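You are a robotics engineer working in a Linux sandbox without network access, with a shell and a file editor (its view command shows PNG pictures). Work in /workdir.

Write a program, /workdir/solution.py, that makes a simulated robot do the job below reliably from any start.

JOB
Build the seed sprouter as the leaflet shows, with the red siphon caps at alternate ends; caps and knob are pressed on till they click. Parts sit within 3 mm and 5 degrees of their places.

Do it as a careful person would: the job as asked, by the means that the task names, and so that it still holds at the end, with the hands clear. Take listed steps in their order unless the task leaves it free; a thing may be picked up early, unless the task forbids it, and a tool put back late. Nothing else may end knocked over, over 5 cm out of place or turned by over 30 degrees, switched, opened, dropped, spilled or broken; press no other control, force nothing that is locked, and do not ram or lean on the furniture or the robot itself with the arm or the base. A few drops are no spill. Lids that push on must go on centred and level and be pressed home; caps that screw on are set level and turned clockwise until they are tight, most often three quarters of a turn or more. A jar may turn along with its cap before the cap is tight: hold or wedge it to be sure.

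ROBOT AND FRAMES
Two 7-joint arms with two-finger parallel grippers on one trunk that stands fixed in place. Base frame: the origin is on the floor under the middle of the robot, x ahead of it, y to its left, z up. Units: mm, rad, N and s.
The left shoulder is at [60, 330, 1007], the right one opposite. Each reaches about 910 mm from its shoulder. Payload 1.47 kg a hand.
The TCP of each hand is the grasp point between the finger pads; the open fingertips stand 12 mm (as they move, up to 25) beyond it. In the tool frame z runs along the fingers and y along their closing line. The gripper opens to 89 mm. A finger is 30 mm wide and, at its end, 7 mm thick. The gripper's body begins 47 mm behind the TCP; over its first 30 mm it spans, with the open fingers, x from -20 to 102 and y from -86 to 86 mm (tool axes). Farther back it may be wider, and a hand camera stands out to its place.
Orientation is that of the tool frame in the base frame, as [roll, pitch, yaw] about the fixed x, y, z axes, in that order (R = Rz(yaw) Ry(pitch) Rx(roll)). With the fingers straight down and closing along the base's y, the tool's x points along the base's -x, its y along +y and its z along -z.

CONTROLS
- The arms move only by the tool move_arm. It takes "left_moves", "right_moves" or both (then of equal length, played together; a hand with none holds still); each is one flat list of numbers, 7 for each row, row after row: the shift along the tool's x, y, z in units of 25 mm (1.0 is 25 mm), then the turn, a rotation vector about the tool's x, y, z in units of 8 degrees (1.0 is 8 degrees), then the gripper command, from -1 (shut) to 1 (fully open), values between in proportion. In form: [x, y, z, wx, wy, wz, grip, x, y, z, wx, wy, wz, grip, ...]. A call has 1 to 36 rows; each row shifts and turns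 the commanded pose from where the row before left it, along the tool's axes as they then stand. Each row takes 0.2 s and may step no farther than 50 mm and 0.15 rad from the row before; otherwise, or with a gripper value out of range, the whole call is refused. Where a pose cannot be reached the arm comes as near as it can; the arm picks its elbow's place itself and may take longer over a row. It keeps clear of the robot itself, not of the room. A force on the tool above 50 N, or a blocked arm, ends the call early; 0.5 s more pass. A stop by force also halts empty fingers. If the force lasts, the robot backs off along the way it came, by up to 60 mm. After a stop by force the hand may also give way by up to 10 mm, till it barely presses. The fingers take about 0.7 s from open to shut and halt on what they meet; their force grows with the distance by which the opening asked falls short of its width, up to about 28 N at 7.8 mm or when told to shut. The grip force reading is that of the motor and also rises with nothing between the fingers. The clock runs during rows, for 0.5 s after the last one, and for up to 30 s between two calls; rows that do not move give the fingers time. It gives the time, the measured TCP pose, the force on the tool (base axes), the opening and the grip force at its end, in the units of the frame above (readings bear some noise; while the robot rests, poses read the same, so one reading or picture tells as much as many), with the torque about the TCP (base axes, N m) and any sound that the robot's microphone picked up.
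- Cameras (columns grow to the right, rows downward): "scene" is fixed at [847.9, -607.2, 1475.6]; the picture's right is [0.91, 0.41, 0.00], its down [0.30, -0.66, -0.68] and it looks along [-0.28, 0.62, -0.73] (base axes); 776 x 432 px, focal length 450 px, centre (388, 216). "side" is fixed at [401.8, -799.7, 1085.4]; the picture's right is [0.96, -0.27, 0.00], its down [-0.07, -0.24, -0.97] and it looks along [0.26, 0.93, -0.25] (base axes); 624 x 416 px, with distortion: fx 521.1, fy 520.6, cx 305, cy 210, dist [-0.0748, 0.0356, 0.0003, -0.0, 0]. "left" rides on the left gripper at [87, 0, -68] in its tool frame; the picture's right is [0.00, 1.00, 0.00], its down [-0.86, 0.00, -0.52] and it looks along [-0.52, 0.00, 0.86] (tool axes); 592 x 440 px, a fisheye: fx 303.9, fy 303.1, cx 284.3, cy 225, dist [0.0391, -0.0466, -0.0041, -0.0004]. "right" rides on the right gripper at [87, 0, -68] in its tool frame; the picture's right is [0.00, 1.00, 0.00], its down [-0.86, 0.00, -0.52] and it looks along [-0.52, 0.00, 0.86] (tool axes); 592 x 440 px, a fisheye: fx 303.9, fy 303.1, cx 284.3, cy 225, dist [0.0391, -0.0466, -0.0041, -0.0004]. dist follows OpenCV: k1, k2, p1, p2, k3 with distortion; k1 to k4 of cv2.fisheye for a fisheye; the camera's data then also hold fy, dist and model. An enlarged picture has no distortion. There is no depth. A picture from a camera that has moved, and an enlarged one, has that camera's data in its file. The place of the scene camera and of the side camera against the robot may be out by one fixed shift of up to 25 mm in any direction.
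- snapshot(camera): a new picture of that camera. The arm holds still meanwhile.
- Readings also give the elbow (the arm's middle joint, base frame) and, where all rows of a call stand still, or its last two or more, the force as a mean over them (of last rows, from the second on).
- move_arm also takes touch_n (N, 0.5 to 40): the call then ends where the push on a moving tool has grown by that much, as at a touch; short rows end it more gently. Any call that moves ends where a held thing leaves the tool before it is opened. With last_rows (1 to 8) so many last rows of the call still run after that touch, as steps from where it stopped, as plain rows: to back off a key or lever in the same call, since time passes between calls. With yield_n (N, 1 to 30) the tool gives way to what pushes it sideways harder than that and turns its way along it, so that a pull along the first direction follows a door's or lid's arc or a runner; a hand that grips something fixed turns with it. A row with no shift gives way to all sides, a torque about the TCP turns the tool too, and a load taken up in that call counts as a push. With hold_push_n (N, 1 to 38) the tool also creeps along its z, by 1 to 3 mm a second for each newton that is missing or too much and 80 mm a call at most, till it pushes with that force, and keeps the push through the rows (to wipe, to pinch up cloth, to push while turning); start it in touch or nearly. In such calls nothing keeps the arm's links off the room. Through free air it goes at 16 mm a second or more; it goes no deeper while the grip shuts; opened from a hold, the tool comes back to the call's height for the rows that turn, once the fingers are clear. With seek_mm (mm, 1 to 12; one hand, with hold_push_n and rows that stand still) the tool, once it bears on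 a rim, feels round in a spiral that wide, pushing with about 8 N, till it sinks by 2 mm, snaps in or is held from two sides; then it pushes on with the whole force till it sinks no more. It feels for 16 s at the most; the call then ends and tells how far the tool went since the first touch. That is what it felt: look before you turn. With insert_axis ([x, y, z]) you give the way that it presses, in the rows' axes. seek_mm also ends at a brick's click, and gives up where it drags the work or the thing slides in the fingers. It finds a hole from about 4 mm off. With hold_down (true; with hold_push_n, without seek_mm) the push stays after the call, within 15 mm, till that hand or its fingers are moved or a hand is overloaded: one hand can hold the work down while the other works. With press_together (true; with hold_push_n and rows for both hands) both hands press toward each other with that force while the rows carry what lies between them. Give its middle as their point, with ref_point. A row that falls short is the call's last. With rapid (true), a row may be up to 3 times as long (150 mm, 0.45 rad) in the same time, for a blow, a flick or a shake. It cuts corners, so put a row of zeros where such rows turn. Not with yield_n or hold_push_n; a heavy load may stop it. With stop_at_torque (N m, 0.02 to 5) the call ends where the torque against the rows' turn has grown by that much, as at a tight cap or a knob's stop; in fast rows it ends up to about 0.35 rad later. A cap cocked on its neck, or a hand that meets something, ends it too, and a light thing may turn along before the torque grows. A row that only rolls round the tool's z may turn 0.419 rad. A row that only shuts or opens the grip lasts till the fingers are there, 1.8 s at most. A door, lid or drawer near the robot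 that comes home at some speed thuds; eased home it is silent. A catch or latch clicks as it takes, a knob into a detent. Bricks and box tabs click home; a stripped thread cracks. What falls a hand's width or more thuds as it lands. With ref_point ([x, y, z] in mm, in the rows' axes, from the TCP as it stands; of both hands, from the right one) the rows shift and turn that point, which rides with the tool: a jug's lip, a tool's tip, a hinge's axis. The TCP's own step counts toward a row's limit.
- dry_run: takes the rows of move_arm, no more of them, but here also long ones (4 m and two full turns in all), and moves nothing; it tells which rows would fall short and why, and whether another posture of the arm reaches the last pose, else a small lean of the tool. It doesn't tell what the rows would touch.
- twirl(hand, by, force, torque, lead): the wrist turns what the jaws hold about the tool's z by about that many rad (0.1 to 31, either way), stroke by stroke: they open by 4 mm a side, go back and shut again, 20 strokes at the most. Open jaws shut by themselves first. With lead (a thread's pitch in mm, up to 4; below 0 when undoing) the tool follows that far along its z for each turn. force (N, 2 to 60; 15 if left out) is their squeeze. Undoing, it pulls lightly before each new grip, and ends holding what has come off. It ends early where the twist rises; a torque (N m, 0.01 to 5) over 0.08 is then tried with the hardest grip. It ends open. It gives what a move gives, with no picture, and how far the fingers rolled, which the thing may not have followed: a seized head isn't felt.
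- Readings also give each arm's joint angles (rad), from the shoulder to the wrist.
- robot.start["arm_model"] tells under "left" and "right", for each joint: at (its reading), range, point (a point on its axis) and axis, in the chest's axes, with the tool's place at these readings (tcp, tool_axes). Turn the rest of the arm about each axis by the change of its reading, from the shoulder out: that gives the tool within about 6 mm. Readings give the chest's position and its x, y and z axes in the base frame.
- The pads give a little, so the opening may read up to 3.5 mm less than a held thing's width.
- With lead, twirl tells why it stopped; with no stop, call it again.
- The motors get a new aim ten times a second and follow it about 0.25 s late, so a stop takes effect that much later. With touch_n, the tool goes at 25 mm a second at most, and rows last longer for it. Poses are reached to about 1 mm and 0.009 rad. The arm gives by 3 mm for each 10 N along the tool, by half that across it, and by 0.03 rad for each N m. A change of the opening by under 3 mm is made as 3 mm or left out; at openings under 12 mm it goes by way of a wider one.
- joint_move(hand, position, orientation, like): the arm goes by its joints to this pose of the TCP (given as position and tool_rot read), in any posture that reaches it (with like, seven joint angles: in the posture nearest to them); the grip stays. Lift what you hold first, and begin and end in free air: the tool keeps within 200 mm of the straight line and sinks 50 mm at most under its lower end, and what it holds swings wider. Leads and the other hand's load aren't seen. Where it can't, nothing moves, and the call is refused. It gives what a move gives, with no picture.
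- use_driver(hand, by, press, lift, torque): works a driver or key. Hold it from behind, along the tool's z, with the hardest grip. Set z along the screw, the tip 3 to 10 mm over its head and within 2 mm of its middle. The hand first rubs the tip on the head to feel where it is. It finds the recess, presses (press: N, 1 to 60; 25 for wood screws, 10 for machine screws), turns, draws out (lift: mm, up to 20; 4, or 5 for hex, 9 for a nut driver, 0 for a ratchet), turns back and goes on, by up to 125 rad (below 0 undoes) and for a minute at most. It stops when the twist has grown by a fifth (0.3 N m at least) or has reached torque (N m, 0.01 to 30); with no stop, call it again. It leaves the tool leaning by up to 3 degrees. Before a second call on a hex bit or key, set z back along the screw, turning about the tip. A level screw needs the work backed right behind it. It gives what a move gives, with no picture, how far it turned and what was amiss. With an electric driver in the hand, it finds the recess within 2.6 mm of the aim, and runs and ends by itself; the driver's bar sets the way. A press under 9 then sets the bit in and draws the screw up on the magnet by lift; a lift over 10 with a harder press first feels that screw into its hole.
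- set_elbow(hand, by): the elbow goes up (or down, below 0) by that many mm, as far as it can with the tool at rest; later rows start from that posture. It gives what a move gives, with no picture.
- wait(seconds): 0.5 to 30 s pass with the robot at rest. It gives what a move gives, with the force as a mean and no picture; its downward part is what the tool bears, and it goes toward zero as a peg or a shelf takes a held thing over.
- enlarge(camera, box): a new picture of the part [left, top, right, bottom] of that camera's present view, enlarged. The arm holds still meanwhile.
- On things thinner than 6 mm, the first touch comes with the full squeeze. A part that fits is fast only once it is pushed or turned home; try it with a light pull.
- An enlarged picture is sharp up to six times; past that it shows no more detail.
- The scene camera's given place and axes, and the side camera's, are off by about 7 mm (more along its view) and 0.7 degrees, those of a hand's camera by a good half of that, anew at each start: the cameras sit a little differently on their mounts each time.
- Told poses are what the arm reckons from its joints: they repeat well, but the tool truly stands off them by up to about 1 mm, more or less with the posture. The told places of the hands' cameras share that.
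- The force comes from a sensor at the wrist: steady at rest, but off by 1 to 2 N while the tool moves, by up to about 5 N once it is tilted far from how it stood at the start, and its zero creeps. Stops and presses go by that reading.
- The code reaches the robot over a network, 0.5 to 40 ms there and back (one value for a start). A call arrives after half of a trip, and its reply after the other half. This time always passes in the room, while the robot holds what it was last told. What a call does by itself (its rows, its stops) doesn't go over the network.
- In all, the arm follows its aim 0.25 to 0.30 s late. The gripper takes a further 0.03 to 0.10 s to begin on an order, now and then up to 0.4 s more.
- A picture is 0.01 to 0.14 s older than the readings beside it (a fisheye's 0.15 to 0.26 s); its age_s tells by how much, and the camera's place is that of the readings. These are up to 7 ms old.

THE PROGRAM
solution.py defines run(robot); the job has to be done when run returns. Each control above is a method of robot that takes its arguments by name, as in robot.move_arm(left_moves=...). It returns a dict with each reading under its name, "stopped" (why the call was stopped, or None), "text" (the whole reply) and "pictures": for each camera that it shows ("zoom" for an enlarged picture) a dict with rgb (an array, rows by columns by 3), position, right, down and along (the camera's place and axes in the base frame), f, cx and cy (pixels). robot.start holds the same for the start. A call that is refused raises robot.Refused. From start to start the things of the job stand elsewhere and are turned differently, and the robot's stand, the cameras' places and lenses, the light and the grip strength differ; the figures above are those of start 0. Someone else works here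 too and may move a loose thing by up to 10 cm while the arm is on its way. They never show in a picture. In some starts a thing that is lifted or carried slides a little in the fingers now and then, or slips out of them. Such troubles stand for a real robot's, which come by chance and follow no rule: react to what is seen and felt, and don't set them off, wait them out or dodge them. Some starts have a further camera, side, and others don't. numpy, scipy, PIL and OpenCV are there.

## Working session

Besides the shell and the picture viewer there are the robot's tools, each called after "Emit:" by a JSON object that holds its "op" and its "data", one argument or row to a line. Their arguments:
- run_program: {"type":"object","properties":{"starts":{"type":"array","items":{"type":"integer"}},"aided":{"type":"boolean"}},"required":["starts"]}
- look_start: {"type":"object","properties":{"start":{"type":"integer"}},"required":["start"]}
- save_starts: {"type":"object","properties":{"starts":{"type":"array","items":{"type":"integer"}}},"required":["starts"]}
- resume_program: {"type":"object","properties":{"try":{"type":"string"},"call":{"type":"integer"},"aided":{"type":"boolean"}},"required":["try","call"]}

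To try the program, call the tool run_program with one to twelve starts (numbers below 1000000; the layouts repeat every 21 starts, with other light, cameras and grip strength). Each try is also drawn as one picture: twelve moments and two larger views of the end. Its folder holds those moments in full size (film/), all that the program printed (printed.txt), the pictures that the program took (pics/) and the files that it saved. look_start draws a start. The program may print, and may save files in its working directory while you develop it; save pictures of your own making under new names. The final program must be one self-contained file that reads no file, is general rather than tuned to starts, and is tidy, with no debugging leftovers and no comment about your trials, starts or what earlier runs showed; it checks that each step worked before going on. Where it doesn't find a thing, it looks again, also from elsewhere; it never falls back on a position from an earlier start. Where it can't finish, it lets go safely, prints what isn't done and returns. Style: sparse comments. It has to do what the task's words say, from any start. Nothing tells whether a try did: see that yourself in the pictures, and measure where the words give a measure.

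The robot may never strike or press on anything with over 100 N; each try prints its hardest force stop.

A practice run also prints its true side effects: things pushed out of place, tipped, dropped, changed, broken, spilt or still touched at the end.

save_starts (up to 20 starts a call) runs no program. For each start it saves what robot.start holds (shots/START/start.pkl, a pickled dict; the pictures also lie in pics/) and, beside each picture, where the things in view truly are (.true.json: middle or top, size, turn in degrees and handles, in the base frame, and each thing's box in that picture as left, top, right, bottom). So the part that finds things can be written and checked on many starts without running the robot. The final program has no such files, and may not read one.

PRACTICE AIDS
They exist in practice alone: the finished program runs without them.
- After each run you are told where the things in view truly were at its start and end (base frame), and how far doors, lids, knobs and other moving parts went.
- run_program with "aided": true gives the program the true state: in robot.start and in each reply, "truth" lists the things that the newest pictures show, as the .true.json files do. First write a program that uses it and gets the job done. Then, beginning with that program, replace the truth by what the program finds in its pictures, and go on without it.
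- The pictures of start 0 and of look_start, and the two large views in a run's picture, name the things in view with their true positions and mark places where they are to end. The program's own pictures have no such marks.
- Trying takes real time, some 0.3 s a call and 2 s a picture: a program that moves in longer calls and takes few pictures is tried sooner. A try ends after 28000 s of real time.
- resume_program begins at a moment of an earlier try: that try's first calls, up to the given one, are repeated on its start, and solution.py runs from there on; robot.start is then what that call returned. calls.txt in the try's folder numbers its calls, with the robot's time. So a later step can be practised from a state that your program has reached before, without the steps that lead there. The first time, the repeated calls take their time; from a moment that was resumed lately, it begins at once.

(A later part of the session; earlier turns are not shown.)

```bash
cd /workdir && cat dev/a_geom.py dev/b_shapes.py dev/e_arm.py
```

```text
"""Builds the seed sprouter: basin, three trays with cap and divider, tank, lid and knob."""
import contextlib
import copy
import functools
import itertools
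from collections import Counter

import cv2
import numpy as np
from scipy.ndimage import maximum_filter1d
from scipy.spatial.transform import Rotation

UP = np.array([0.0, 0.0, 1.0])
TURN = 2 * np.pi


def unit(v):
    return v / np.maximum(np.linalg.norm(v, axis=-1, keepdims=True), 1e-12)


def rot(v):
    return Rotation.from_rotvec(np.asarray(v, float)).as_matrix()


def rotvec(R):
    return Rotation.from_matrix(R[:3, :3]).as_rotvec()


def pose(p=(0, 0, 0), R=None):
    T = np.eye(4)
    T[:3, 3] = p
    if R is not None:
        T[:3, :3] = R
    return T


def flat(x, y, z, yaw=0.0):
    return pose((x, y, z), rot(UP * yaw))


def inv(T):
    return pose(-T[:3, :3].T @ T[:3, 3], T[:3, :3].T)


def apply(T, P):
    return np.asarray(P, float) @ T[:3, :3].T + T[:3, 3]


def nudge(d):
    return pose(d[:3], rot(d[3:]))


def offset(A, B):
    """The shift and turn from A to B, in A's axes."""
    D = inv(A) @ B
    return np.r_[D[:3, 3], rotvec(D)]


def shifted(T, v):
    return pose(T[:3, 3] + v, T[:3, :3])


def raised(T, h):
    return shifted(T, UP * h)


def at_height(T, z):
    return raised(T, z - T[2, 3])


def yaw_of(T):
    return np.arctan2(T[1, 0] - T[0, 1], T[0, 0] + T[1, 1])


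def tilt_of(T):
    return np.degrees(np.arccos(np.clip(T[2, 2], -1, 1)))


def wrap(a, period=TURN):
    return (a + period / 2) % period - period / 2


def hand_down(yaw, lean=0.0):
    """Tool axes with the fingers down; a positive lean raises the camera's side (degrees)."""
    return rot(UP * np.radians(yaw)) @ np.diag([-1.0, 1.0, -1.0]) @ rot((0, np.radians(lean), 0))


class Trouble(Exception):
    """A step did not go as planned."""


# Parts. Each has its origin in the middle of its underside, z up; a tray's post is at its +x end.

def outline(a, b, r, arcs, along_x, along_y):
    """Corner points of a rounded rectangle with half sizes a and b, anticlockwise."""
    centres = np.array([(1, 1), (-1, 1), (-1, -1), (1, -1), (1, 1)]) * (a - r, b - r)
    points = []
    for k in range(4):
        turns = (k + np.arange(arcs + 1) / max(arcs, 1)) * np.pi / 2
        arc = r * np.c_[np.cos(turns), np.sin(turns)]
        steps = along_y if k % 2 else along_x
        points += list(centres[k] + arc[:-1])
        points += [centres[k] + (centres[k + 1] - centres[k]) * i / steps + arc[-1] for i in range(steps)]
    return np.array(points)


def lofted(rings, arcs, along_x=0, along_y=0):
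    """Edges of the surface through the rings (a, b, r, z, kind), listed from the bottom up and inward.

    An edge is (start, end, normal of one face, normal of the other, sharp, within the outline).
    """
    V = np.array([np.c_[p, np.full(len(p), z)] for a, b, r, z, _ in rings
                  for p in [outline(a, b, r, arcs, along_x, along_y)]])
    W = np.roll(V, -1, axis=1)
    N = unit(np.cross(W[:-1] - V[:-1], V[1:] - V[:-1]))
    ends = np.broadcast_to(UP, V[:1].shape)
    N = np.concatenate([-ends, N, ends])
    edges = []
    for i, (*_, kind) in enumerate(rings):
        for j in range(V.shape[1]):
            if kind != "hidden":
                edges.append((V[i, j], W[i, j], N[i, j], N[i + 1, j], kind != "smooth", kind == "inner"))
            if i and kind != "inner" and "hidden" != kind and N[i, j] @ N[i, j - 1] < 0.9999:
                count = int(np.ceil(np.linalg.norm(V[i, j] - V[i - 1, j]) / 7))
                cuts = np.linspace(V[i - 1, j], V[i, j], count + 1)
                edges += [(p, q, N[i, j - 1], N[i, j], arcs == 0, False) for p, q in zip(cuts, cuts[1:])]
    return edges


def turned(profile, arcs):
    return lofted([(r, r, r, z, kind) for r, z, kind in profile], arcs)


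def container(foot, height):
    return lofted([(68, 48, 8, foot, "sharp"), (68, 48, 8, height, "sharp"),
                   (66.3, 46.3, 6.3, height, "inner"), (65, 45, 5, height - 1.3, "inner"),
                   (65, 45, 5, foot + 2, "hidden")], 3, 10, 7)


def lid_edges():
    edges = lofted([(68, 48, 8, 5, "sharp"), (68, 48, 8, 8, "sharp")], 3, 10, 7)
    for x in (-52, -46, -40, -34, 34, 40, 46, 52):
        for side in (-1, 1):
            for y in (-15, -5, 5):
                p = np.array([x + side * 1.0, y, 8.0])
                edges.append((p, p + (0, 10, 0), UP, np.array([-side * 0.01, 0, -1.0]), True, False))
    return edges


def finger_edges():
    """The outline of the open fingers in the tool frame, as the hand's camera sees it."""
    lines = [((15, 52.1, 8), (15, 52.1, -7), (0, 1, 0), (1, 0, 0)),
             ((13.8, 47.2, 11.7), (13.8, 51, 11.7), (0, 0, 1), (1, 0, 0)),
             ((10, 44.6, 10.8), (-10, 44.6, 10.8), (0, 0, 1), (0, -1, 0)),
             ((-14.6, 44.6, 6), (-14.6, 44.6, -22), (-1, 0, 0), (0, -1, 0))]
    edges = []
    for mirror in ((1, 1, 1), (1, -1, 1)):
        for a, b, n1, n2 in np.array(lines, float) * mirror:
            cuts = np.linspace(a, b, 6)
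            edges += [(p, q, n1, n2, True, False) for p, q in zip(cuts, cuts[1:])]
    return edges


OPEN, TIP, PAD = 88.8, 25.2, 14.0


class Shape:
    """A kind of part, lying one way up. Its grips are (x, y, fingertips' height, tool's yaw, room on the pads, cost)."""

    def __init__(self, name, colour, half, height, edges, grips=(), width=3.0, symmetry=2):
        self.name, self.colour, self.height = name, colour, height
        self.half = np.array([*half, height / 2])
        self.middle = UP * height / 2
        self.start, self.end, self.n1, self.n2, self.sharp, self.inner = map(np.array, zip(*edges))
        self.grips, self.width = grips, width
        self.opening = min(width + (12 if min(half) < 13 else 15), OPEN)
        self.turns = [flat(0, 0, 0, TURN * k / symmetry) for k in range(symmetry)]
        self.round = max(half) < 20
        self.kind, self.frame, self.ways = self, np.eye(4), [self]

    def toppled(self, degrees, grips, width, symmetry):
        """Adds the way the part lies when it is tipped about its y axis."""
        R = rot((0, np.radians(degrees), 0))
        low, high = (self.start @ R.T).min(0), (self.start @ R.T).max(0)
        frame = pose(-np.r_[(low + high)[:2] / 2, low[2]], R)
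        edges = zip(apply(frame, self.start), apply(frame, self.end), self.n1 @ R.T, self.n2 @ R.T, self.sharp, self.inner)
        shape = Shape(self.name, self.colour, (high - low)[:2] / 2, (high - low)[2], edges, grips, width, symmetry)
        shape.kind, shape.frame = self, frame
        self.ways.append(shape)
        return shape

    def box(self, T, margin=0.0):
        return T @ pose(self.middle), self.half + margin

    def corners(self, T):
        return apply(T, self.middle + self.half * list(itertools.product((-1, 1), repeat=3)))


def wall_grips(z, places):
    ends = [(x, y, z, yaw, 0, abs(y) / 30) for x in (-66.5, 66.5) for y in (0, -22, 22) for yaw in (90, 270)]
    return ends + [(x, y, z, yaw, 0, 0) for x in places for y in (-46.5, 46.5) for yaw in (0, 180)]


def pinches(z, room, yaws=(0,)):
    """Grips on a small part, with the middle of the pads or near one of their sides."""
    return [(d * np.cos(np.radians(yaw)), d * np.sin(np.radians(yaw)), z, yaw, room * (d == 0), abs(d) / 9)
            for d in (0, -9.5, 9.5) for yaw in yaws]


BASIN = Shape("drip basin", "white", (68, 48), 40, container(0, 40), wall_grips(22, (0,)))
TRAY = Shape("seed tray", "green", (68, 48), 38, container(5, 38), wall_grips(21, (-30, 30)), symmetry=1)
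TANK = Shape("water tank", "blue", (68, 48), 38, container(5, 38), wall_grips(21, (0,)))
LID = Shape("lid", "white", (68, 48), 8, lid_edges(), [(0, 0, 8.3, yaw, 8, 0) for yaw in range(0, 180, 30)], 8)
DIVIDER = Shape("divider", "white", (1.5, 44.5), 24,
                lofted([(0.95, 42.6, 0, 0, "sharp"), (1.5, 44.6, 0, 2, "smooth"),
                        (1.5, 44.6, 0, 22, "smooth"), (0.95, 42.6, 0, 24, "sharp")], 0, 2, 10),
                [(0, y, 10.5, 90, 0, abs(y) / 30) for y in (0, -18, 18)])
CAP = Shape("siphon cap", "red", (8, 8), 16, turned([(8, 0, "sharp"), (8, 14, "sharp"), (6, 16, "sharp")], 3),
            pinches(3, 6), 16, 24)
KNOB = Shape("knob", "green", (13, 13), 22,
             turned([(10.8, 0, "sharp"), (12.8, 11, "smooth"), (13, 17.7, "smooth"), (12, 19.5, "smooth"),
                     (5.4, 21.8, "smooth")], 8), pinches(4, 4), 26, 24)
CAP.toppled(180, pinches(3, 6), 16, 24)
CAP.toppled(90, pinches(1.5, 4, (0, 90, 180, 270)), 16, 1)
KNOB.toppled(180, pinches(3, 4), 26, 24)
KNOB.toppled(80, pinches(4, 4, (0, 180)), 26, 1)
FLAT_DIVIDER = DIVIDER.toppled(90, [(0, y, 0.2, 90, 0, 0) for y in (-28, 28)], 24, 2)
FINGERS = Shape("fingers", "black", (15, 52), 24, finger_edges())
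BOARD = Shape("board", "wood", (150, 410), 16,
              lofted([(150, 410, 6, 0, "sharp"), (150, 410, 6, 16, "sharp")], 1, 12, 32))
CONTAINERS, STACKED = (BASIN, TRAY, TANK), (TRAY, TANK, LID)
POST = np.array([44.0, 0.0, 17.3])
FOOT, FLOOR, PIN_TOP = 5.0, 7.4, 19.0


def tip_reach(gap):
    """How far the fingertips stand beyond the TCP."""
    return np.interp(gap, (25, 45, 65, 80, 89), (25.2, 23.9, 20.5, 16, 12))


def hand_boxes(T, gap):
    """Boxes round what the hand's own camera sees of it."""
    tip = tip_reach(gap)
    parts = [((0, 0, -80), (34, 90, 35))]
    for side in (-1, 1):
        parts += [((0, side * (gap / 2 + 4.2), tip - 21), (15.5, 3.8, 21.5)),
                  ((0, side * (gap / 2 + 7), tip - 29), (12, 6.5, 21.5)),
                  ((0, side * (gap / 2 + 28), tip - 62), (13, 28, 22))]
    return [(T @ pose(centre), np.array(half, float)) for centre, half in parts]


# The arms.

ROW = np.r_[[25.0] * 3, [np.radians(8)] * 3]
WRIST, WRIST_OFFSET, UPPER_ARM, FOREARM = 247.0, 76.0, 297.7, 351.2
HOME_JOINTS = [0.0, -0.7, 0.0, 2.43, 0.0, 1.24, 0.0]


def gaps(first, second):
    """The distance (at least) between each box of one list and each of another; below 0 where they overlap."""
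    (A, p), (B, q) = (map(np.array, zip(*boxes)) for boxes in (first, second))
    R = np.einsum("nji,mjk->nmki", A[:, :3, :3], B[:, :3, :3])
    t = np.einsum("nji,nmj->nmi", A[:, :3, :3], B[:, :3, 3] - A[:, None, :3, 3])
    own = np.broadcast_to(np.eye(3), R.shape)
    crossed = np.cross(own[:, :, :, None], R[:, :, None]).reshape(*t.shape[:2], 9, 3)
    axes = np.concatenate([own, R, unit(crossed + 1e-6)], 2)
    apart = np.abs(axes @ t[..., None]) - np.abs(axes) @ p[:, None, :, None]
    return (apart - np.abs(axes @ R.swapaxes(2, 3)) @ q[..., None]).max((2, 3))


def between(A, B, step, turn=0.13):
    """Poses on the straight way from A to B, without A."""
    shift, w = B[:3, 3] - A[:3, 3], offset(A, B)[3:]
    count = int(np.ceil(max(np.linalg.norm(shift) / step, np.linalg.norm(w) / turn, 0.5)))
    return [pose(A[:3, 3] + shift * t, A[:3, :3] @ rot(w * t)) for t in np.arange(1, count + 1) / count]


class Arm:
    def __init__(self, robot, name):
        self.robot, self.name = robot, name
        self.side = 1 if name == "left" else -1
        start = robot.start
        chest = pose(start["chest position"], np.array(start["chest axes"]).T)
        self.shoulder = apply(chest, start["arm_model"][name]["point"][0])
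        self.home = pose(self.shoulder + (320, 0, 50), hand_down(180, 10))
        self.heard = ""
        self.read(start)
        self.aim, self.opening = self.tcp, OPEN
        self.lens = start["pictures"][name]
        self.mount = inv(self.tcp) @ camera_pose(self.lens)
        self.balance, self.calibrated = 1.0, False
        self.load, self.held = None, None
        self.ground, self.axis = None, None

    def read(self, reply):
        own = {key.split("_", 1)[1]: value for key, value in reply.items() if key.startswith(self.name + "_")}
        self.tcp = pose(own["position"], Rotation.from_euler("xyz", own["tool_rot"]).as_matrix())
        self.force, self.gap = np.array(own["contact_force"]), own["finger_gap"]
        self.skew = np.abs(np.subtract(own["joint angles"], HOME_JOINTS))
        self.stopped = reply["stopped"]
        self.heard += str(reply.get("heard") or "")
        if reply.get("heard"): note("HEARD", reply["heard"])  #dbg

    def twist(self, T):
        """The roll of the wrist, from where the camera points at the shoulder."""
        x, y, _ = apply(inv(T), self.shoulder)
        return self.side * np.arctan2(y, x) % TURN

    def strain(self, T):
        """How near a pose is to the arm's limits: 0 is easy, 1 is out of reach."""
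        x, y, z = apply(inv(T), self.shoulder)
        out, along = np.hypot(x, y) - WRIST_OFFSET, -z - WRIST
        stretch = np.clip(np.hypot(out, along), 200, UPPER_ARM + FOREARM - 1)
        bend = np.arctan2(out, along) - np.arccos((FOREARM ** 2 + stretch ** 2 - UPPER_ARM ** 2) / (2 * FOREARM * stretch))
        twist = np.degrees(self.twist(T))
        return max(ramp(stretch, 590, 640), ramp(stretch, 300, 240), ramp(bend, 0.85, 0.55), ramp(abs(twist - 170), 95, 148))

    def within_reach(self, T):
        """The pose itself, or the same one drawn in toward the shoulder until the arm can take it."""
        inward = unit((self.shoulder - T[:3, 3]) * (1, 1, 0))
        nearer = (shifted(T, inward * d) for d in range(0, 200, 8))
        return next((P for P in nearer if self.strain(P) < 0.97), T)

    def bulk(self, T):
        """Boxes round the hand behind its fingers, its camera, the wrist and the forearm."""
        parts = [((69, 0, -98), (49, 28, 52)), ((-5, 0, -115), (47, 60, 38)), ((0, 0, -225), (48, 48, 75))]
        inward = unit(apply(inv(T), self.shoulder) * (1, 1, 0))
        wrist = apply(T, inward * WRIST_OFFSET - UP * WRIST)
        x, y, _ = self.shoulder - wrist
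        forearm = flat(*wrist, np.arctan2(y, x)) @ pose((110, 0, 0)), np.array([160.0, 50, 50])
        return [forearm, *((T @ pose(c), np.array(half, float)) for c, half in parts)]

    def body(self, T, gap):
        return hand_boxes(T, gap)[1:] + self.bulk(T)

    def volume(self, T):
        return self.body(T, max(self.gap, self.opening)) + self.carried(T)

    def carried(self, T):
        return [self.load.shape.box(T @ self.held)] if self.load else []

    def sweep(self, A, B):
        """Poses from A to B that turn the way round which the wrist allows."""
        bearing = [np.arctan2(*(T[:3, 3] - self.shoulder)[1::-1]) for T in (A, B)]
        about = self.side * (self.twist(B) - self.twist(A)) + bearing[1] - bearing[0]
        about += wrap(yaw_of(B @ inv(A)) - about)
        rest = rotvec((rot(UP * about) @ A[:3, :3]).T @ B[:3, :3])
        shift = B[:3, 3] - A[:3, 3]
        count = int(max(np.linalg.norm(shift) / 34, (abs(about) + np.linalg.norm(rest)) / 0.12)) + 1
        return [pose(A[:3, 3] + shift * t, rot(UP * about * t) @ A[:3, :3] @ rot(rest * t))
                for t in np.arange(1, count + 1) / count]

    def rows(self, way):
        grip = 2 * self.opening / OPEN - 1
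        rows = [np.r_[offset(A, B) / ROW, grip] for A, B in zip([self.aim, *way], way)]
        return [{self.name + "_moves": np.concatenate(rows[i:i + 36]).tolist()} for i in range(0, len(rows), 36)]

    def follow(self, poses, step=45.0, rest=2, **options):
        """Moves through the poses; tells whether something stopped the hand."""
        way = [self.aim]
        for T in poses:
            way += between(way[-1], T, step)
        for rows in self.rows(way[1:] + way[-1:] * rest):
            self.read(self.robot.move_arm(**rows, **options))
            if self.stopped:
                break
        self.aim = way[-1]
        if self.stopped:
            passed = [T for A, B in zip(way, way[1:] + way[-1:]) for T in between(A, B, step / 12, 0.02)]
            self.aim = min(passed, key=lambda T: np.linalg.norm(T[:3, 3] - self.tcp[:3, 3]))
        miss = offset(self.aim, self.tcp)
        note("move", self.name, way[-1][:3, 3], miss * DEG, self.force, self.gap, (self.stopped or "")[:70], options)  #dbg
        if np.linalg.norm(miss[:3]) > 9 + 1.3 * np.linalg.norm(self.force) or np.linalg.norm(miss[3:]) > 0.08:
            note("STRAYED")  #dbg
            self.aim = self.tcp
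            if not self.stopped:
                raise Trouble(f"the {self.name} arm fell short")
        return bool(self.stopped)

    def unwind(self):
        """Goes home by the joints, into the posture from which the arm reaches best."""
        angles = Rotation.from_matrix(self.home[:3, :3]).as_euler("xyz").tolist()
        self.read(self.robot.joint_move(hand=self.name, position=self.home[:3, 3].tolist(), orientation=angles,
                                        like=HOME_JOINTS))
        self.aim = self.tcp if self.stopped else self.home
        note("unwind", self.name, offset(self.home, self.tcp) * DEG, self.skew, self.stopped)  #dbg

    def shift(self, v, **options):
        return self.follow([shifted(self.aim, v)], **options)

    def lower(self, distance, force=3.0, step=2.0):
        return self.shift(-UP * distance, step=step, rest=1, touch_n=force)

    def align(self, T, tolerance=0.5):
        """Goes to a pose close by, and corrects what the joints fall short of it."""
        for _ in range(3):
            miss = offset(self.tcp, T)
            if np.linalg.norm(miss[:3] * (1, 1, 0.5)) < tolerance and np.linalg.norm(miss[3:]) < 0.012:
                return
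            if self.follow([self.aim @ nudge(miss)], step=15.0):
                raise Trouble("the hand met something")

    def press(self, limit, done):
        """Presses down by steps, giving way sideways, until done() or the force is at its limit; then eases off."""
        rest, start = self.force, self.aim
        inward = unit(self.shoulder[:2] - start[:2, 3])
        step = np.clip(limit / 8, 1, 2.5)
        for _ in range(25):
            push = self.force - rest
            if done() or push[2] > limit:
                break
            self.shift(np.r_[push[:2] / 3.5 + 0.12 * step * inward * (push[2] > 2), -step], rest=1)
        reached = done()
        self.follow([at_height(start, self.tcp[2, 3])], step=4.0)
        return reached or done()

    def grip(self, opening):
        self.opening = opening
        self.follow([], rest=3)

    def holds(self, shape):
        return -min(2.0, shape.width / 2) < self.gap - shape.width < 1.5

    def view(self, picture, T):
        hand = hand_boxes(T, self.gap) + self.carried(T)
        return View(picture, T @ self.mount, hand, self.balance)

    def picture(self, points=None, margin=0.0):
        """A picture from the hand's camera; enlarged to the points, with a margin in mm, if any are given."""
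        if points is None:
            return self.robot.snapshot(camera=self.name)["pictures"][self.name]
        whole = self.view(self.lens, self.tcp)
        size = np.array(whole.rgb.shape[1::-1])
        uv = np.clip(whole.project(points), 0, size)
        half = np.ptp(uv, axis=0).max() / 2 + margin * self.lens["f"] / np.linalg.norm(points - whole.eye, axis=1).mean()
        half = int(np.clip(half, 38, size[1] / 2))
        u, v = np.clip((uv.min(0) + uv.max(0)) / 2, half, size - half).astype(int).tolist()
        return self.robot.enlarge(camera=self.name, box=[u - half, v - half, u + half, v + half])["pictures"]["zoom"]

    def look(self, points=None, margin=0.0):
        return self.view(self.picture(points, margin), self.tcp)

    def calibrate(self):
        """Finds how the camera sits on its mount from the outline of the open fingers, and its colour cast."""
        picture = self.picture(apply(self.tcp, FINGERS.start), 8)
        self.balance = white_balance(self.picture()["rgb"])
        fit = Fit([View(picture, self.mount, (), self.balance)], FINGERS, np.eye(4), spread(8, 8, 0.4, 0.4), (12, 8, 5, 3, 1.5, 1))
        note("fingers", self.name, fit.score, offset(np.eye(4), fit.pose) * DEG)  #dbg
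        if fit.score < 0.55:
            return False
        self.mount = inv(fit.pose) @ self.mount
        return True
```

```bash
cd /workdir && cat dev/c_vision.py dev/d_survey.py
```

```text
# Pictures and the fitting of shapes to their edges.

def ramp(x, low, high):
    return np.clip((x - low) / (high - low), 0, 1)


def likeness(rgb, colour):
    """How well colours match a named one, from 0 to 1."""
    r, g, b = np.moveaxis(np.log(np.maximum(rgb, 0) + 8.0), -1, 0)
    if colour == "green":
        return ramp(np.minimum(g - r, g - b), 0.06, 0.2)
    if colour == "blue":
        return ramp(np.minimum(b - r - 0.15, b - g), 0.05, 0.2)
    if colour == "red":
        return ramp(r - np.maximum(g, b), 0.55, 0.85)
    if colour == "pink":
        return ramp(r - g - np.abs(g - b), 0.08, 0.2)
    if colour == "wood":
        return ramp(r - b, 0.2, 0.33) * ramp(r - g, 0.0, 0.08) * ramp(r - g, 0.6, 0.45) * ramp(g - b, 0.05, 0.15)
    if colour == "black":
        return ramp(np.maximum(np.maximum(r, g), b), 4.2, 3.9)
    spread = np.maximum(np.maximum(r, g), b) - np.minimum(np.minimum(r, g), b)
    return ramp(spread, 0.33, 0.18) * ramp(g, 3.6, 4.0)


def white_balance(rgb):
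    """Gains that make the palest surfaces in a picture an even light grey."""
    logs = np.log(rgb.reshape(-1, 3)[::3] + 1.0)
    logs = logs[logs.max(1) < np.log(250)]
    pale = logs[logs[:, 2] > np.percentile(logs[:, 2], 75)]
    cast = pale - pale[:, 1:2]
    pale = pale[np.abs(cast - np.median(cast, 0)).max(1) < 0.12]
    return 160 / np.exp(pale.mean(0))


def camera_pose(picture):
    axes = np.array([picture["right"], picture["down"], picture["along"]], float).T
    return pose(picture["position"], Rotation.from_matrix(axes).as_matrix())


class View:
    """A picture with the pose of its camera (in the base frame, or in the tool's for a held thing)."""

    def __init__(self, picture, camera, hand=(), balance=1.0):
        self.picture, self.camera, self.hand = picture, camera, hand
        self.rgb = np.minimum(picture["rgb"] * balance, 255 * np.min(balance)).astype(np.float32)
        self.eye = camera[:3, 3]
        self.blurs = {}
        self.balance = balance  #dbg

    def project(self, P):
        c = self.picture
        x, y, z = np.moveaxis((np.asarray(P, float) - self.eye) @ self.camera[:3, :3], -1, 0)
        if c.get("model") == "fisheye":
            r = np.hypot(x, y) + 1e-9
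            t = np.minimum(np.arctan2(r, z), 1.3)
            scale = t * np.polyval([*c["dist"][::-1], 1], t * t) / r
        else:
            scale = 1 / np.maximum(z, 1e-3)
        return np.stack([c["cx"] - 0.5 + c["f"] * x * scale, c["cy"] - 0.5 + c.get("fy", c["f"]) * y * scale], -1)

    def shows(self, uv, border=2):
        h, w = self.rgb.shape[:2]
        return (uv > border).all(-1) & (uv < (w - 1 - border, h - 1 - border)).all(-1)

    def sample(self, uv, blur=0.0):
        blur = round(2 * blur) / 2
        if blur not in self.blurs:
            self.blurs[blur] = cv2.GaussianBlur(self.rgb, (0, 0), blur) if blur else self.rgb
        uv = np.clip(uv, -9, 9999).astype(np.float32)
        return cv2.remap(self.blurs[blur], uv[..., 0], uv[..., 1], cv2.INTER_LINEAR, borderMode=cv2.BORDER_REPLICATE)

    def hidden(self, P, boxes):
        """Whether one of the boxes (pose, half sizes) stands between the camera and each point."""
        out = np.zeros(P.shape[:-1], bool)
        for T, half in boxes:
            eye = apply(inv(T), self.eye)
            ray = apply(inv(T), P) - eye
            ray = np.where(np.abs(ray) < 1e-9, 1e-9, ray)
            a, b = (-half - eye) / ray, (half - eye) / ray
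            enter, leave = np.minimum(a, b).max(-1), np.maximum(a, b).min(-1)
            out |= (enter < leave) & (enter < 1) & (leave > 0)
        return out


def edge_clues(view, shape, T, reach, boxes):
    """Seeks steps in colour within reach (mm) of each visible edge.

    Gives how each edge moves with the pose, the steps' offsets (both in mm across the line of
    sight), the steps' weights, the size of a pixel, and which edges were used.
    """
    local = (shape.start + shape.end) / 2
    sight = unit(apply(inv(T), view.eye) - local)
    facing1, facing2 = (shape.n1 * sight).sum(1) > 0, (shape.n2 * sight).sum(1) > 0
    contour = facing1 != facing2
    P = apply(T, local)
    a, b = view.project(apply(T, shape.start)), view.project(apply(T, shape.end))
    used = (contour | (facing1 & shape.sharp)) & view.shows(a) & view.shows(b) & (np.linalg.norm(b - a, axis=1) > 0.7)
    used &= ~view.hidden(P, [*boxes, *view.hand])
    if reach > 7:
        used &= contour & ~shape.inner
    index = np.flatnonzero(used)
    if not len(index):
        return np.zeros((0, 6)), np.zeros((0, 4)), np.zeros((0, 4)), np.zeros(0), index
    local, P, a, b = local[index], P[index], a[index], b[index]
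    outer = (contour & ~shape.inner)[index]
    across = unit(b - a)[:, ::-1] * (1, -1)
    centre = view.project(P)
    grad = np.stack([((view.project(P + 0.1 * e) - centre) * across).sum(1) * 10 for e in T[:3, :3].T], 1)
    n1, n2 = shape.n1[index], shape.n2[index]
    outward = np.where(contour[index, None], n1 + n2, (n1 - n2) * np.where(n1[:, 2:] < n2[:, 2:], 1, -1))
    sign = np.where((grad * outward).sum(1) < 0, -1, 1)[:, None]
    pixel = 1 / np.linalg.norm(grad, axis=1)
    across, grad = across * sign, grad * sign * pixel[:, None]
    step = max(reach / np.median(pixel), 4.0) / 20
    blur = max(0.5, 0.7 * step)
    margin = int(np.ceil(2.0 * max(step, 1.0) / step))
    offsets = np.arange(-20 - margin, 21 + margin) * step
    spots = a[:, None] + (b - a)[:, None] * np.linspace(0.1, 0.9, 7)[:, None]
    uv = spots[:, :, None] + across[:, None, None] * offsets[:, None]
    profile = view.sample(uv.reshape(-1, len(offsets), 2), blur).reshape(len(index), 7, -1, 3).mean(1)
    half = max(1, int(round(0.8 / step)))
    mid = np.arange(margin, margin + 41)
    slope = profile[:, mid + half] - profile[:, mid - half]
    change = np.linalg.norm(slope, axis=2)
    contrast = change / (np.linalg.norm(profile[:, mid], axis=2) + 40)
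    match = likeness(profile, shape.colour)
    inside, outside = match[:, mid - margin], match[:, mid + margin]
    if shape.round:
        deeper = offsets[mid] - shape.half[0] / 10 / pixel[:, None]
        deeper = view.sample(centre[:, None] + across[:, None] * deeper[..., None], blur)
        inside = np.maximum(inside, likeness(deeper, shape.colour))
    lit_from_above = np.where(slope.sum(2) < 0, 1.0, 0.4)
    gate = np.where(outer[:, None], inside * (1 - outside * (0.85 if reach > 7 else 0.6)),
                    np.minimum(inside, outside) * lit_from_above)
    low, top, high = change[:, :-2], change[:, 1:-1], change[:, 2:]
    peak = (top > low) & (top >= high)
    shift = np.where(peak, 0.5 * (low - high) / np.minimum(low - 2 * top + high, -1e-6), 0)
    weight = peak * (gate * contrast ** 2 / (contrast ** 2 + 0.06 ** 2))[:, 1:-1]
    where = (offsets[mid[1:-1]] + shift * step) * pixel[:, None]
    best = np.argsort(-weight, axis=1)[:, :4]
    where, weight = np.take_along_axis(where, best, 1), np.take_along_axis(weight, best, 1)
    return np.c_[grad, np.cross(local, grad)], where, weight, pixel, index


def spread(shift, height, tilt, turn):
    """Confidence in a pose from its uncertainties in mm and degrees, as an inverse covariance."""
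    return np.diag(1 / np.r_[shift, shift, height, np.radians([tilt, tilt, turn])] ** 2)


def seen_from(T, trust):
    """The confidence in a part's pose, given that in the pose of a frame in which the part is at T."""
    R, p = T[:3, :3], T[:3, 3]
    carry = np.block([[R, np.cross(p, R.T).T], [0 * R, R]])
    return carry.T @ trust @ carry


class Fit:
    """The pose at which a shape's edges best match those in the views, starting from a guess."""

    def __init__(self, views, shape, guess, trust, reaches, boxes=(), start=None, tries=60):
        random = np.random.default_rng(0)
        self.shape, self.pose = shape, guess if start is None else start
        for stage, reach in enumerate(reaches, 1):
            clues = [edge_clues(view, shape, self.pose, reach, boxes) for view in views]
            J, where, weight, pixel, self.edges = map(np.concatenate, zip(*clues))
            before = offset(guess, self.pose)
            room = np.linalg.inv(J.T @ J / max(len(J), 1) * (4 / reach) ** 2 + trust)
            d = random.standard_normal((1 if stage == len(reaches) else tries, 6)) @ np.linalg.cholesky(room).T
            d *= np.linspace(0, 1.2, len(d))[:, None]
            for share in (0.25, 0.18, 0.13, 0.1, 0.08, 0.08):
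                sigma = np.maximum(share * reach, 0.6 * pixel)
                miss = where - (d @ J.T)[..., None]
                odds = weight * np.exp(-0.5 * (miss / sigma[:, None]) ** 2)
                total = odds.sum(2)
                miss = (odds * miss).sum(2) / (total + 1e-9)
                support = total / (total + 0.15)
                w = support / (1.5 * sigma) ** 2
                info = J.T @ (J * w[..., None])
                pull = (w * miss) @ J - (before + d) @ trust
                d = d + np.linalg.solve(info + trust, pull[..., None])[..., 0]
            merit = np.log1p(odds.max(2) / 0.15).sum(1) - ((before + d) @ trust * (before + d)).sum(1)
            best = np.argmax(merit)
            self.pose = self.pose @ nudge(d[best])
        self.count = len(self.edges)
        self.info, self.miss, self.support, self.merit = info[best], miss[best], support[best], merit[best]
        self.score = self.support.sum() / max(self.count, 20 * len(views) ** 0.5)


# Finding the parts in pictures taken from above.

CELL = 2.0
CLOSE = (12, 8, 5, 3, 1.5, 1.2)
GRID = np.dstack(np.meshgrid(np.arange(430, 961, CELL), np.arange(-640, 900, CELL), indexing="ij"))


def plan_views(views, z, boxes, stride=1):
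    """The pictures laid out on the plane at height z, and how far each can be trusted there."""
    grid = GRID[::stride, ::stride]
    P = np.dstack([grid, np.full(grid.shape[:2], z)]).astype(np.float32)
    for view in views:
        coarse = P[::3, ::3]
        sight = unit(coarse - view.eye)
        seen = (sight @ view.camera[:3, 2] > 0.58) & ~view.hidden(coarse, [*boxes, *view.hand])
        trust = cv2.resize(seen * np.clip(-sight[..., 2], 0, 1) ** 4, P.shape[1::-1])
        uv = view.project(P)
        yield view.sample(uv), trust * view.shows(uv)


def colour_map(views, colour, z, boxes=(), stride=1):
    total = weight = 0
    for rgb, trust in plan_views(views, z, boxes, stride):
        total, weight = total + likeness(rgb, colour) * trust, weight + trust
    return (total / (weight + 1e-3)).astype(np.float32)


def footprint(T, half, margin=0.0):
    return (np.abs((GRID - T[:2, 3]) @ rot(UP * yaw_of(T))[:2, :2]) < np.add(half[:2], margin)).all(-1)


def match_rectangle(image, half, border, yaws, cell=CELL, penalty=0.6):
    """For each cell, how well a filled rectangle with an empty border fits there, and at which turn."""
    n = int((np.hypot(*half) + border) / cell) + 2
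    xy = np.dstack(np.mgrid[-n:n + 1, -n:n + 1]) * cell
    scores = []
    for yaw in yaws:
        outside = (np.abs(xy @ rot(UP * yaw)[:2, :2]) - half).max(-1)
        inner, ring = outside < 0, (outside > border / 3) & (outside < border)
        kernel = inner / inner.sum() - penalty * ring / ring.sum()
        scores.append(cv2.filter2D(image, -1, kernel.astype(np.float32), borderType=cv2.BORDER_CONSTANT))
    return np.max(scores, 0), np.asarray(yaws)[np.argmax(scores, 0)]


def rectangles(image, half, border, z, count, least, stride=2, penalty=0.6):
    image = image.copy()
    found = []
    for _ in range(count):
        score, yaw = match_rectangle(image[::stride, ::stride], half, border, np.radians(np.arange(0, 180, 5)),
                                     CELL * stride, penalty)
        for T in found:
            score[footprint(T, half, min(half) + 4)[::stride, ::stride]] = 0
        cell = np.unravel_index(np.argmax(score), score.shape)
        if score[cell] < least:
            break
        found.append(flat(*GRID[::stride, ::stride][cell], z, yaw[cell]))
        image[footprint(found[-1], half, 4)] = 0
    return found


def find_board(views):
    """The pose of the board's underside, with x across it and away from the robot."""
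    best = (-1, None)
    for z in np.arange(690, 830, 10):
        wood = colour_map(views, "wood", z, stride=3)
        score, yaw = match_rectangle(wood, BOARD.half[:2], 24, np.radians(np.arange(-8, 9, 2)), 3 * CELL, 1.0)
        cell = np.unravel_index(np.argmax(score), score.shape)
        if score[cell] > best[0]:
            best = score[cell], flat(*GRID[::3, ::3][cell], z - BOARD.height, yaw[cell])
    fit = Fit(views, BOARD, best[1], spread(15, 15, 0.05, 2), (20, 12, 8, 8))
    if fit.score < 0.25:
        raise Trouble("the board is not in sight")
    return flat(*fit.pose[:3, 3], yaw_of(fit.pose))


def fit_leaning(views, shape, guess, boxes=(), reaches=(14, 9, 6, 4, 3)):
    """Fits a part that may be leaning on something; a poor fit is tried again crosswise, from each of its corners."""

    def best(guesses, angles):
        leans = [(0, 0, 0), *(np.radians(angle) * side * axis for angle in angles for side in (-1, 1) for axis in np.eye(3)[:2])]
        fits = (Fit(views, shape, T, spread(15, 8, 10, 12), reaches, boxes,
                    T @ pose(shape.middle + UP * 25 * np.linalg.norm(lean), rot(lean)) @ pose(-shape.middle), 20)
                for T in guesses for lean in leans)
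        return max(fits, key=lambda fit: fit.merit)

    fit = best([guess], [12])
    if 0.17 < fit.score < 0.43 and shape.half[0] > 20:
        crosswise = [fit.pose @ flat(x, y, 0, np.pi / 2) for x in (-20, 20) for y in (-20, 20)]
        fit = max(fit, best(crosswise, []), key=lambda fit: fit.merit)
        fit = max(fit, best([fit.pose, guess], [14, 28]), key=lambda fit: fit.merit)
    return fit


def find_stack(views, shape, last):
    """The pose of the stack's top part, near where it last stood and turned about the same way; unchanged if it is covered."""
    z = last[2, 3]
    image = colour_map(views, shape.colour, z + 0.8 * shape.height) * footprint(last, shape.half, 130)
    guesses = [last, *rectangles(image, shape.half[:2], 16, z, 2, 0.2)]
    fit = max((Fit(views, shape, T, spread(12, 1.5, 0.5, 8), (14, 9, 6, 4, 3)) for T in guesses), key=lambda fit: fit.score)
    note("find_stack", fit.score, fit.pose[:3, 3])  #dbg
    if fit.score < 0.3:
        return last
    return flat(*fit.pose[:2, 3], z, yaw_of(last) + wrap(yaw_of(fit.pose) - yaw_of(last), np.pi))


def find_cloth(views, board):
    """The cells off the board that a checked cloth covers."""
    checks = (colour_map(views, "pink", board[2, 3] + 20) > 0.4) & ~footprint(board, BOARD.half, 10)
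    checks &= cv2.blur(checks.astype(np.float32), (35, 35)) > 0.12
    return cv2.morphologyEx(checks.astype(np.uint8), cv2.MORPH_CLOSE, cv2.getStructuringElement(cv2.MORPH_ELLIPSE, (19, 19))) > 0


def blobs(views, shape, z, boxes, free):
    """Places where something of a small part's colour and size shows, the best first."""
    found = []
    size = np.pi * shape.half[0] ** 2 / CELL ** 2
    for rgb, trust in plan_views(views, z + 4, boxes):
        mask = (likeness(rgb, shape.colour) > 0.5) & (trust > 0.15)
        count, _, stats, centres = cv2.connectedComponentsWithStats(mask.astype(np.uint8))
        for (*_, area), (column, row) in zip(stats[1:], centres[1:]):
            cell = int(round(row)), int(round(column))
            if 0.15 * size < area < 3.5 * size and free[cell]:
                found.append((min(area / size, 1) * trust[cell], GRID[cell]))
    places = []
    for _, xy in sorted(found, key=lambda item: -item[0]):
        if all(np.linalg.norm(xy - other) > 1.7 * shape.half[0] for other in places):
            places.append(xy)
    return [flat(*xy, z + 4 - shape.height / 2) for xy in places]


def seek(views, shape, z, free, boxes, count):
    """Fits of a shape to the things of its colour and size that rest at about a height."""
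    if shape.round:
        return [Fit(views, shape, T, spread(8, 10, 1, 1), (10, 8, 4, 3), boxes) for T in blobs(views, shape, z, boxes, free)]
    if shape is DIVIDER:
        guesses = rectangles(colour_map(views, "white", z + 24, boxes) * free, (2.5, 44), 14, z, count + 1, 0.15, 1, 0.8)
        return [Fit(views, shape, T, spread(6, 2, 2, 5), (6, 4, 3), boxes) for T in guesses]
    image = colour_map(views, shape.colour, z + 0.6 * shape.height, boxes) * free
    guesses = rectangles(image, shape.half[:2], min(16, shape.half[0]), z, count + 1, 0.35, 1 + (shape is not FLAT_DIVIDER))
    return [fit_leaning(views, shape, T, boxes) for T in guesses]


def find_parts(views, board, cloth, wanted, stack):
    """Fits of the loose parts on the board and the table, the likeliest of each kind first."""
    z = board[2, 3] + BOARD.height
    boxes = [stack] if stack else []
    free = ~footprint(board @ pose((BOARD.half[0] + 115, 0, 0)), (100, 200))
    if stack:
        free &= ~footprint(*stack, 6)
    found = []

    def keep(fits, least):
        for fit in sorted(fits, key=lambda fit: -fit.score):
            others = [other for other in found if other.shape.kind is fit.shape.kind]
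            apart = all(np.linalg.norm(fit.pose[:2, 3] - other.pose[:2, 3]) > 12 for other in others)
            if fit.score > least and apart and len(others) < wanted[fit.shape.kind] + 3 * (fit.shape.half[0] < 20):
                found.append(fit)

    for shape in (TRAY, TANK):
        keep(seek(views, shape, z, free, boxes, wanted[shape]) if wanted[shape] else [], 0.2)
    white = colour_map(views, "white", z + 12, boxes) * free * footprint(board, BOARD.half, -3)
    keep([max((fit_leaning(views, shape, T, boxes) for shape in (BASIN, LID)), key=lambda fit: fit.score)
          for T in rectangles(white, LID.half[:2], 16, z, 3, 0.3)], 0.3)
    for fit in found:
        boxes.append(fit.shape.box(fit.pose, 4 * (fit.shape is not LID)))
    bare = free & ~np.any([footprint(fit.pose, fit.shape.half, 5) for fit in found], 0)
    open_top = free & ~np.any([footprint(fit.pose, fit.shape.half, 5) for fit in found if fit.shape is not LID], 0)
    if wanted[DIVIDER]:
        keep([*seek(views, DIVIDER, z, bare & footprint(board, BOARD.half, -25), boxes, wanted[DIVIDER]),
              *seek(views, FLAT_DIVIDER, z, bare & footprint(board, BOARD.half, -3), boxes, 1)], 0.18)
    for shape, region in ((CAP, open_top & ~cloth), (KNOB, open_top)):
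        keep(seek(views, shape, z, region, boxes, 1) if wanted[shape] else [], 0.1)
    return found


def find_fallen(views, kind, top, z, boxes):
    """The fit of a part that has fallen onto the stack, if there is one."""
    free = footprint(top, BASIN.half, 60 if kind in STACKED else -4)
    fits = [fit for shape in kind.ways[:1 if kind.round else None] for fit in seek(views, shape, z, free, boxes, 0)]
    note("fallen", [(fit.score, fit.pose[:3, 3]) for fit in fits])  #dbg
    fits = [fit for fit in fits if fit.score > (0.3 if kind in STACKED else 0.22) and fit.pose[2, 3] > z - 16
            and (free & footprint(fit.pose, (CELL, CELL))).any()]
    return sorted(fits, key=lambda fit: fit.score)[-1:]


def fit_round(view, kind, xy, ground, doubt, boxes):
    """Fits a cap or knob that stands upright, stands on its head or lies on its side."""
    upright, inverted, lying = kind.ways
    fits = [Fit([view], shape, flat(*xy, ground), spread(8, doubt, 0.5, 0.5), CLOSE, boxes) for shape in (upright, inverted)]
    turns = np.linspace(0, TURN, 16, endpoint=False)
    circle = np.c_[np.cos(turns), np.sin(turns), 0 * turns]
    hole, rim = (np.median(view.sample(view.project(apply(fits[1].pose, circle * r + UP * kind.height))[None], 1).max(2))
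                 for r in (2, 0.55 * kind.half[0] + 2))
    sides = [Fit([view], lying, flat(*xy, ground, yaw), spread(8, doubt, 2, 15), CLOSE, boxes, tries=30) for yaw in turns]
    note("sides", hole / rim, np.array([f.merit for f in fits]), max(f.merit for f in sides))  #dbg
    if max(fit.merit for fit in sides) > max(fit.merit for fit in fits):
        return max(sides, key=lambda fit: fit.merit)
    return fits[int(hole < 0.65 * rim)]


def post_end(view, T):
    """How much more the tray's +x end looks like the post than the other end: a bright top, dark beside it."""
    turns = np.linspace(0, TURN, 16, endpoint=False)
    circle = np.c_[np.cos(turns), np.sin(turns), 0 * turns]
    spots = np.array([(x, y, 0) for x in np.arange(-2, 2.1, 0.5) for y in np.arange(-2, 2.1, 0.5)])
    marks = []
    for end in (1, -1):
        centres = POST * (end, 1, 1) + spots[:, None]
        top, *rings = (np.log(view.sample(view.project(apply(T, centres + r * circle)), 0.5)[..., 1] + 8)
                       for r in (1.8, 3.6, 4.2, 4.8))
        drop = top - np.min(rings, 0)
        marks.append(np.median(np.minimum(drop[:, :8], drop[:, 8:]), 1).max())
    return marks[0] - marks[1]
```

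```bash
cd /workdir && cat dev/tracer.py dev/t.py dev/build.sh dev/exp.sh; cat /tmp/sub.py; ls runs | tail -30
```

```text
# ---- development tracer ----
import pickle as _pickle, time as _time, traceback as _tb
DEG = np.array([1, 1, 1, 57.3, 57.3, 57.3])
_LOG = {"calls": [], "notes": [], "fits": []}


def _fmt(a):
    if isinstance(a, np.ndarray):
        return "[" + " ".join("%.1f" % x for x in a.ravel()) + "]"
    if isinstance(a, (float, np.floating)):
        return "%.2f" % a
    if isinstance(a, dict):
        return "{" + ", ".join("%s: %s" % (k, _fmt(v)) for k, v in a.items()) + "}"
    if isinstance(a, (list, tuple)):
        return "(" + " ".join(map(_fmt, a)) + ")"
    return str(a)


def note(*a, view=None, fit=None, shape=None):
    line = "%d " % len(_LOG["calls"]) + " ".join(map(_fmt, a))
    if view is not None:
        line += " <%d>" % len(_LOG["fits"])
        _LOG["fits"].append(dict(call=view.picture.get("_call"), camera=view.camera, hand=view.hand, pose=fit.pose, balance=view.balance,
                                 shape=fit.shape.name, way=fit.shape.kind.ways.index(fit.shape), line=line, edges=fit.edges, support=fit.support))
    _LOG["notes"].append(line)


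class _Spy:
    def __init__(self, robot):
        self._robot, self.start, self.Refused = robot, robot.start, robot.Refused
        _LOG["start"] = robot.start

    def __getattr__(self, name):
        def call(**kw):
            try:
                reply = getattr(self._robot, name)(**kw)
            except self.Refused as e:
                _LOG["calls"].append((name, kw, {"refused": str(e)}))
                note("REFUSED", str(e))
                raise
            kept = dict(reply)
            kept["pictures"] = {k: {**p, "rgb": cv2.imencode(".png", p["rgb"])[1]} for k, p in (reply.get("pictures") or {}).items()}
            for p in (reply.get("pictures") or {}).values():
                p["_call"] = len(_LOG["calls"])
            _LOG["calls"].append((name, kw, kept))
            return reply
        return call


_run = run


def run(robot):
    t0 = _time.process_time()
    try:
        _run(_Spy(robot))
    except Exception:
        note("CRASH", _tb.format_exc())
        print(_tb.format_exc()[-600:])
    print("calls", len(_LOG["calls"]), "pictures", sum(c[0] in ("snapshot", "enlarge") for c in _LOG["calls"]),
          "cpu %.0f" % (_time.process_time() - t0))
    open("notes.txt", "w").write("\n".join(_LOG["notes"]) + "\n")
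    _pickle.dump(_LOG, open("log.pkl", "wb"))


def _resumed(robot, folder, call, done):
    "A job in the state of an earlier try; development only."
    L = _pickle.load(open(f"/workdir/runs/{folder}/log.pkl", "rb"))
    now, robot.start = robot.start, L["start"]
    _LOG["start"] = L["start"]
    job = Job(robot)
    for arm in job.arms:
        arm.read(now)
        arm.aim, arm.opening = arm.tcp, arm.gap if arm.gap > 1 else 0
    job.done = [BASIN, *ORDER][:done]
    scene = job.scene
    scene.stack = [s for s in job.done if s in (BASIN, *STACKED)]
    scene.divided = bool(done) and job.done[-1] in (DIVIDER, CAP)
    truths = [t for c in L["calls"][:call] for t in c[2].get("truth", [])]
    basin = [t for t in truths if t["name"] == "drip basin"][-1]
    z = 756 + scene.stack_height()
    if done:
        top = [t for t in truths if abs(t.get("foot_top_z", [0])[0] - z) < 3 and np.hypot(*np.subtract(t["centre"], basin["centre"])[:2]) < 8
               and t["size"][0] > 100][-1]
        scene.top = flat(*top["centre"][:2], z, np.radians(top["yaw"]))
    firsts = {tuple(t["centre"]): t for c in L["calls"][:25] for t in c[2].get("truth", []) if t["name"] == "divider"}
    scene.holders = [(flat(*t["centre"][:2], 760, np.radians(t["yaw"])), np.array([6.0, 38, 4])) for t in firsts.values()]
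    return job
import pickle,glob,sys,os
for f in sorted(glob.glob('/workdir/dev/[a-h]_*.py')): exec(compile(open(f).read(),f,'exec'))
np.set_printoptions(precision=2,suppress=True,linewidth=170)
def draw(view,shape,T,fit=None,scale=1,img=None,gamma=0.7):
    im=(255*(view.rgb/255).clip(0,1)**gamma).astype('uint8') if img is None else img
    if scale!=1 and img is None: im=cv2.resize(im,None,fx=scale,fy=scale,interpolation=cv2.INTER_CUBIC)
    idx=edge_clues(view,shape,T,2,())[4]
    for i in idx:
        a,b=[(view.project(apply(T,p))+.5)*scale-.5 for p in (shape.start[i]*.75+shape.end[i]*.25,shape.start[i]*.25+shape.end[i]*.75)]
        cv2.line(im,tuple(np.int32(a*16)),tuple(np.int32(b*16)),(255,0,255),1,cv2.LINE_AA,4)
    return im
def show(ims,cols,size=None,out='/tmp/m.png'):
    if size: ims=[cv2.resize(i,(size,int(size*i.shape[0]/i.shape[1])),interpolation=cv2.INTER_AREA) for i in ims]
    h=max(i.shape[0] for i in ims); w=max(i.shape[1] for i in ims)
    W=np.zeros((h*((len(ims)+cols-1)//cols),w*cols,3),'uint8')
    for k,i in enumerate(ims): W[k//cols*h:k//cols*h+i.shape[0],k%cols*w:k%cols*w+i.shape[1]]=i
    cv2.imwrite(out,W[...,::-1])
def things(L):
    T={(t['name'],tuple(t['centre'])):t for l in L for t in l[4]}
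    return [t for k,t in sorted(T.items())]
def tpose(t): return flat(*t['centre'][:2],t['centre'][2]-t['size'][2]/2,np.radians(t['yaw']))
D=[1,1,1,57.3,57.3,57.3]
def rect(v,T,x0,x1,y0,y1,z,k=14,g=5):
    xs,ys=np.meshgrid(np.arange(x0,x1,1/k),np.arange(y1,y0,-1/k))
    im=v.sample(v.project(apply(T,np.dstack([xs,ys,xs*0+z]))))
    im=(255*(im/np.percentile(im,99.9)).clip(0,1)**.8).astype('uint8')
    for x in range(int(x0),int(x1)):
        if x%g==0: im[::4,int((x-x0)*k)]=(255,0,255)
    for y in range(int(y0)+1,int(y1)):
        if y%g==0: im[int((y1-y)*k),::4]=(255,0,255)
    return im
def fcal(L,h):
    l=[l for l in L if l[0]=='fingers' and l[1]==h][0]
    C=inv(l[2])@camera_pose(l[3]); v=View(l[3],C)
    f=Fit([v],FINGERS,np.eye(4),spread(8,8,.4,.4),(12,8,5,3,1.5,1))
    return inv(C)@inv(f.pose)@C
DEG=np.array(D)
def note(*a,**k): pass
SH={s.name:s for s in (BASIN,TRAY,TANK,LID,DIVIDER,CAP,KNOB)}
def load(run):
    return pickle.load(open(glob.glob(f'/workdir/runs/{run}/log.pkl')[0],'rb'))
def pic(L,call):
    p=dict(list(L['calls'][call][2]['pictures'].values())[0]); p['rgb']=cv2.imdecode(p['rgb'],1); return p
def fitview(L,i):
    f=L['fits'][i]; return View(pic(L,f['call']),f['camera'],f['hand'],f.get('balance',bal(L,f['call']))),SH[f['shape']].ways[f.get('way',0)],f['pose']
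def drawfit(L,i,size=500,crop=None):
    v,sh,T=fitview(L,i); im=draw(v,sh,T,scale=2)
    if crop:
        c=(v.project(apply(T,sh.middle))*2).astype(int); x,y=np.clip(c-crop,0,np.array(im.shape[1::-1])-2*crop); im=im[y:y+2*crop,x:x+2*crop]
    im=cv2.resize(im,(size,int(size*im.shape[0]/im.shape[1])),interpolation=cv2.INTER_AREA)
    cv2.putText(im,'%d %s'%(i,L['fits'][i]['line'][:34]),(4,14),0,.45,(255,255,0),1); return im

def bal(L,call):
    h=L['calls'][call][1]['camera']
    if ('bal',h) not in L:
        k=[i for i,c in enumerate(L['calls']) if c[0]=='snapshot' and c[1]['camera']==h][0]
        rgb=pic(L,k)['rgb'].reshape(-1,3)+1.
        grey = rgb[(rgb.max(1) < 1.35 * rgb.min(1)) & (rgb[:, 1] > np.median(rgb[:, 1])) & (rgb.max(1) < 250)]
        L['bal',h]=np.median(grey.mean(1, keepdims=True) / grey, 0)
    return L['bal',h]
NM={'drip basin':BASIN,'seed tray':TRAY,'water tank':TANK,'sprouter lid':LID,'divider':DIVIDER,'siphon cap':CAP,'lid knob':KNOB}
class Fake:
    def __init__(s,L): s.L,s.start,s.k=L,L['start'],0
    def _p(s,key):
        s.k+=1; return {'pictures':{key:pic(s.L,s.k-1)}}
    def snapshot(s,camera): return s._p(camera)
    def enlarge(s,camera,box): return s._p('zoom')
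def surveys(L):
    "arms, [(call, views, truth)]"
    r=Fake(L); arms={h:Arm(r,h) for h in('left','right')}; C=L['calls']
    def at(k,h):
        j=max(i for i in range(k) if C[i][0] in('move_arm','joint_move') and 'stopped' in C[i][2]); arms[h].read(C[j][2]); r.k=k
    for n in L['notes']:
        w=n.split()
        if len(w)>2 and w[1]=='fingers': at(int(w[0])-1,w[2]); arms[w[2]].calibrated=arms[w[2]].calibrate()
    out=[]; prev=0
    for n in L['notes']:
        w=n.split()
        if len(w)>2 and w[1]=='survey':
            V=[]; truth={}; eyes=[]
            for k in range(int(w[0])-1,prev-1,-1):
                if C[k][0]=='snapshot':
                    h=C[k][1]['camera']; at(k,h)
                    if arms[h].tcp[2,3]<985 or arms[h].gap<80: break
                    if any(np.linalg.norm(arms[h].tcp[:3,3]-e)<5 for e in eyes): continue
                    eyes.append(arms[h].tcp[:3,3]); V.append(arms[h].look())
                    for t in C[k][2].get('truth',[]): truth[t['name'],tuple(t['centre'])]=t
            out.append((int(w[0]),V[::-1],list(truth.values()))); prev=int(w[0])
    return arms,out
#!/bin/bash
# build.sh [final]
cd /workdir
if [ "$1" = final ]; then cat dev/[a-h]_*.py | grep -v '#dbg$' > solution.py; else cat dev/[a-h]_*.py dev/tracer.py > solution.py; fi
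python3 -m py_compile solution.py && wc solution.py
#!/bin/bash
# exp.sh file : solution.py with _run replaced by the one in file
cd /workdir; cat dev/[a-h]_*.py dev/tracer.py $1 > solution.py; python3 -m py_compile solution.py
def sub(f,a,b):
    f='/workdir/dev/'+f
    s=open(f).read(); assert s.count(a)==1,(f,a,s.count(a)); open(f,'w').write(s.replace(a,b))
019_start1
019_start14
019_start16
019_start17
019_start6
019_start9
020_start1
020_start100
020_start101
020_start102
020_start103
020_start105
020_start14
020_start17
020_start19
020_start6
021_start9
022_start105
023_start100
023_start105
023_start106
023_start107
023_start108
023_start109
023_start110
023_start111
023_start112
023_start113
023_start17
023_start6
```

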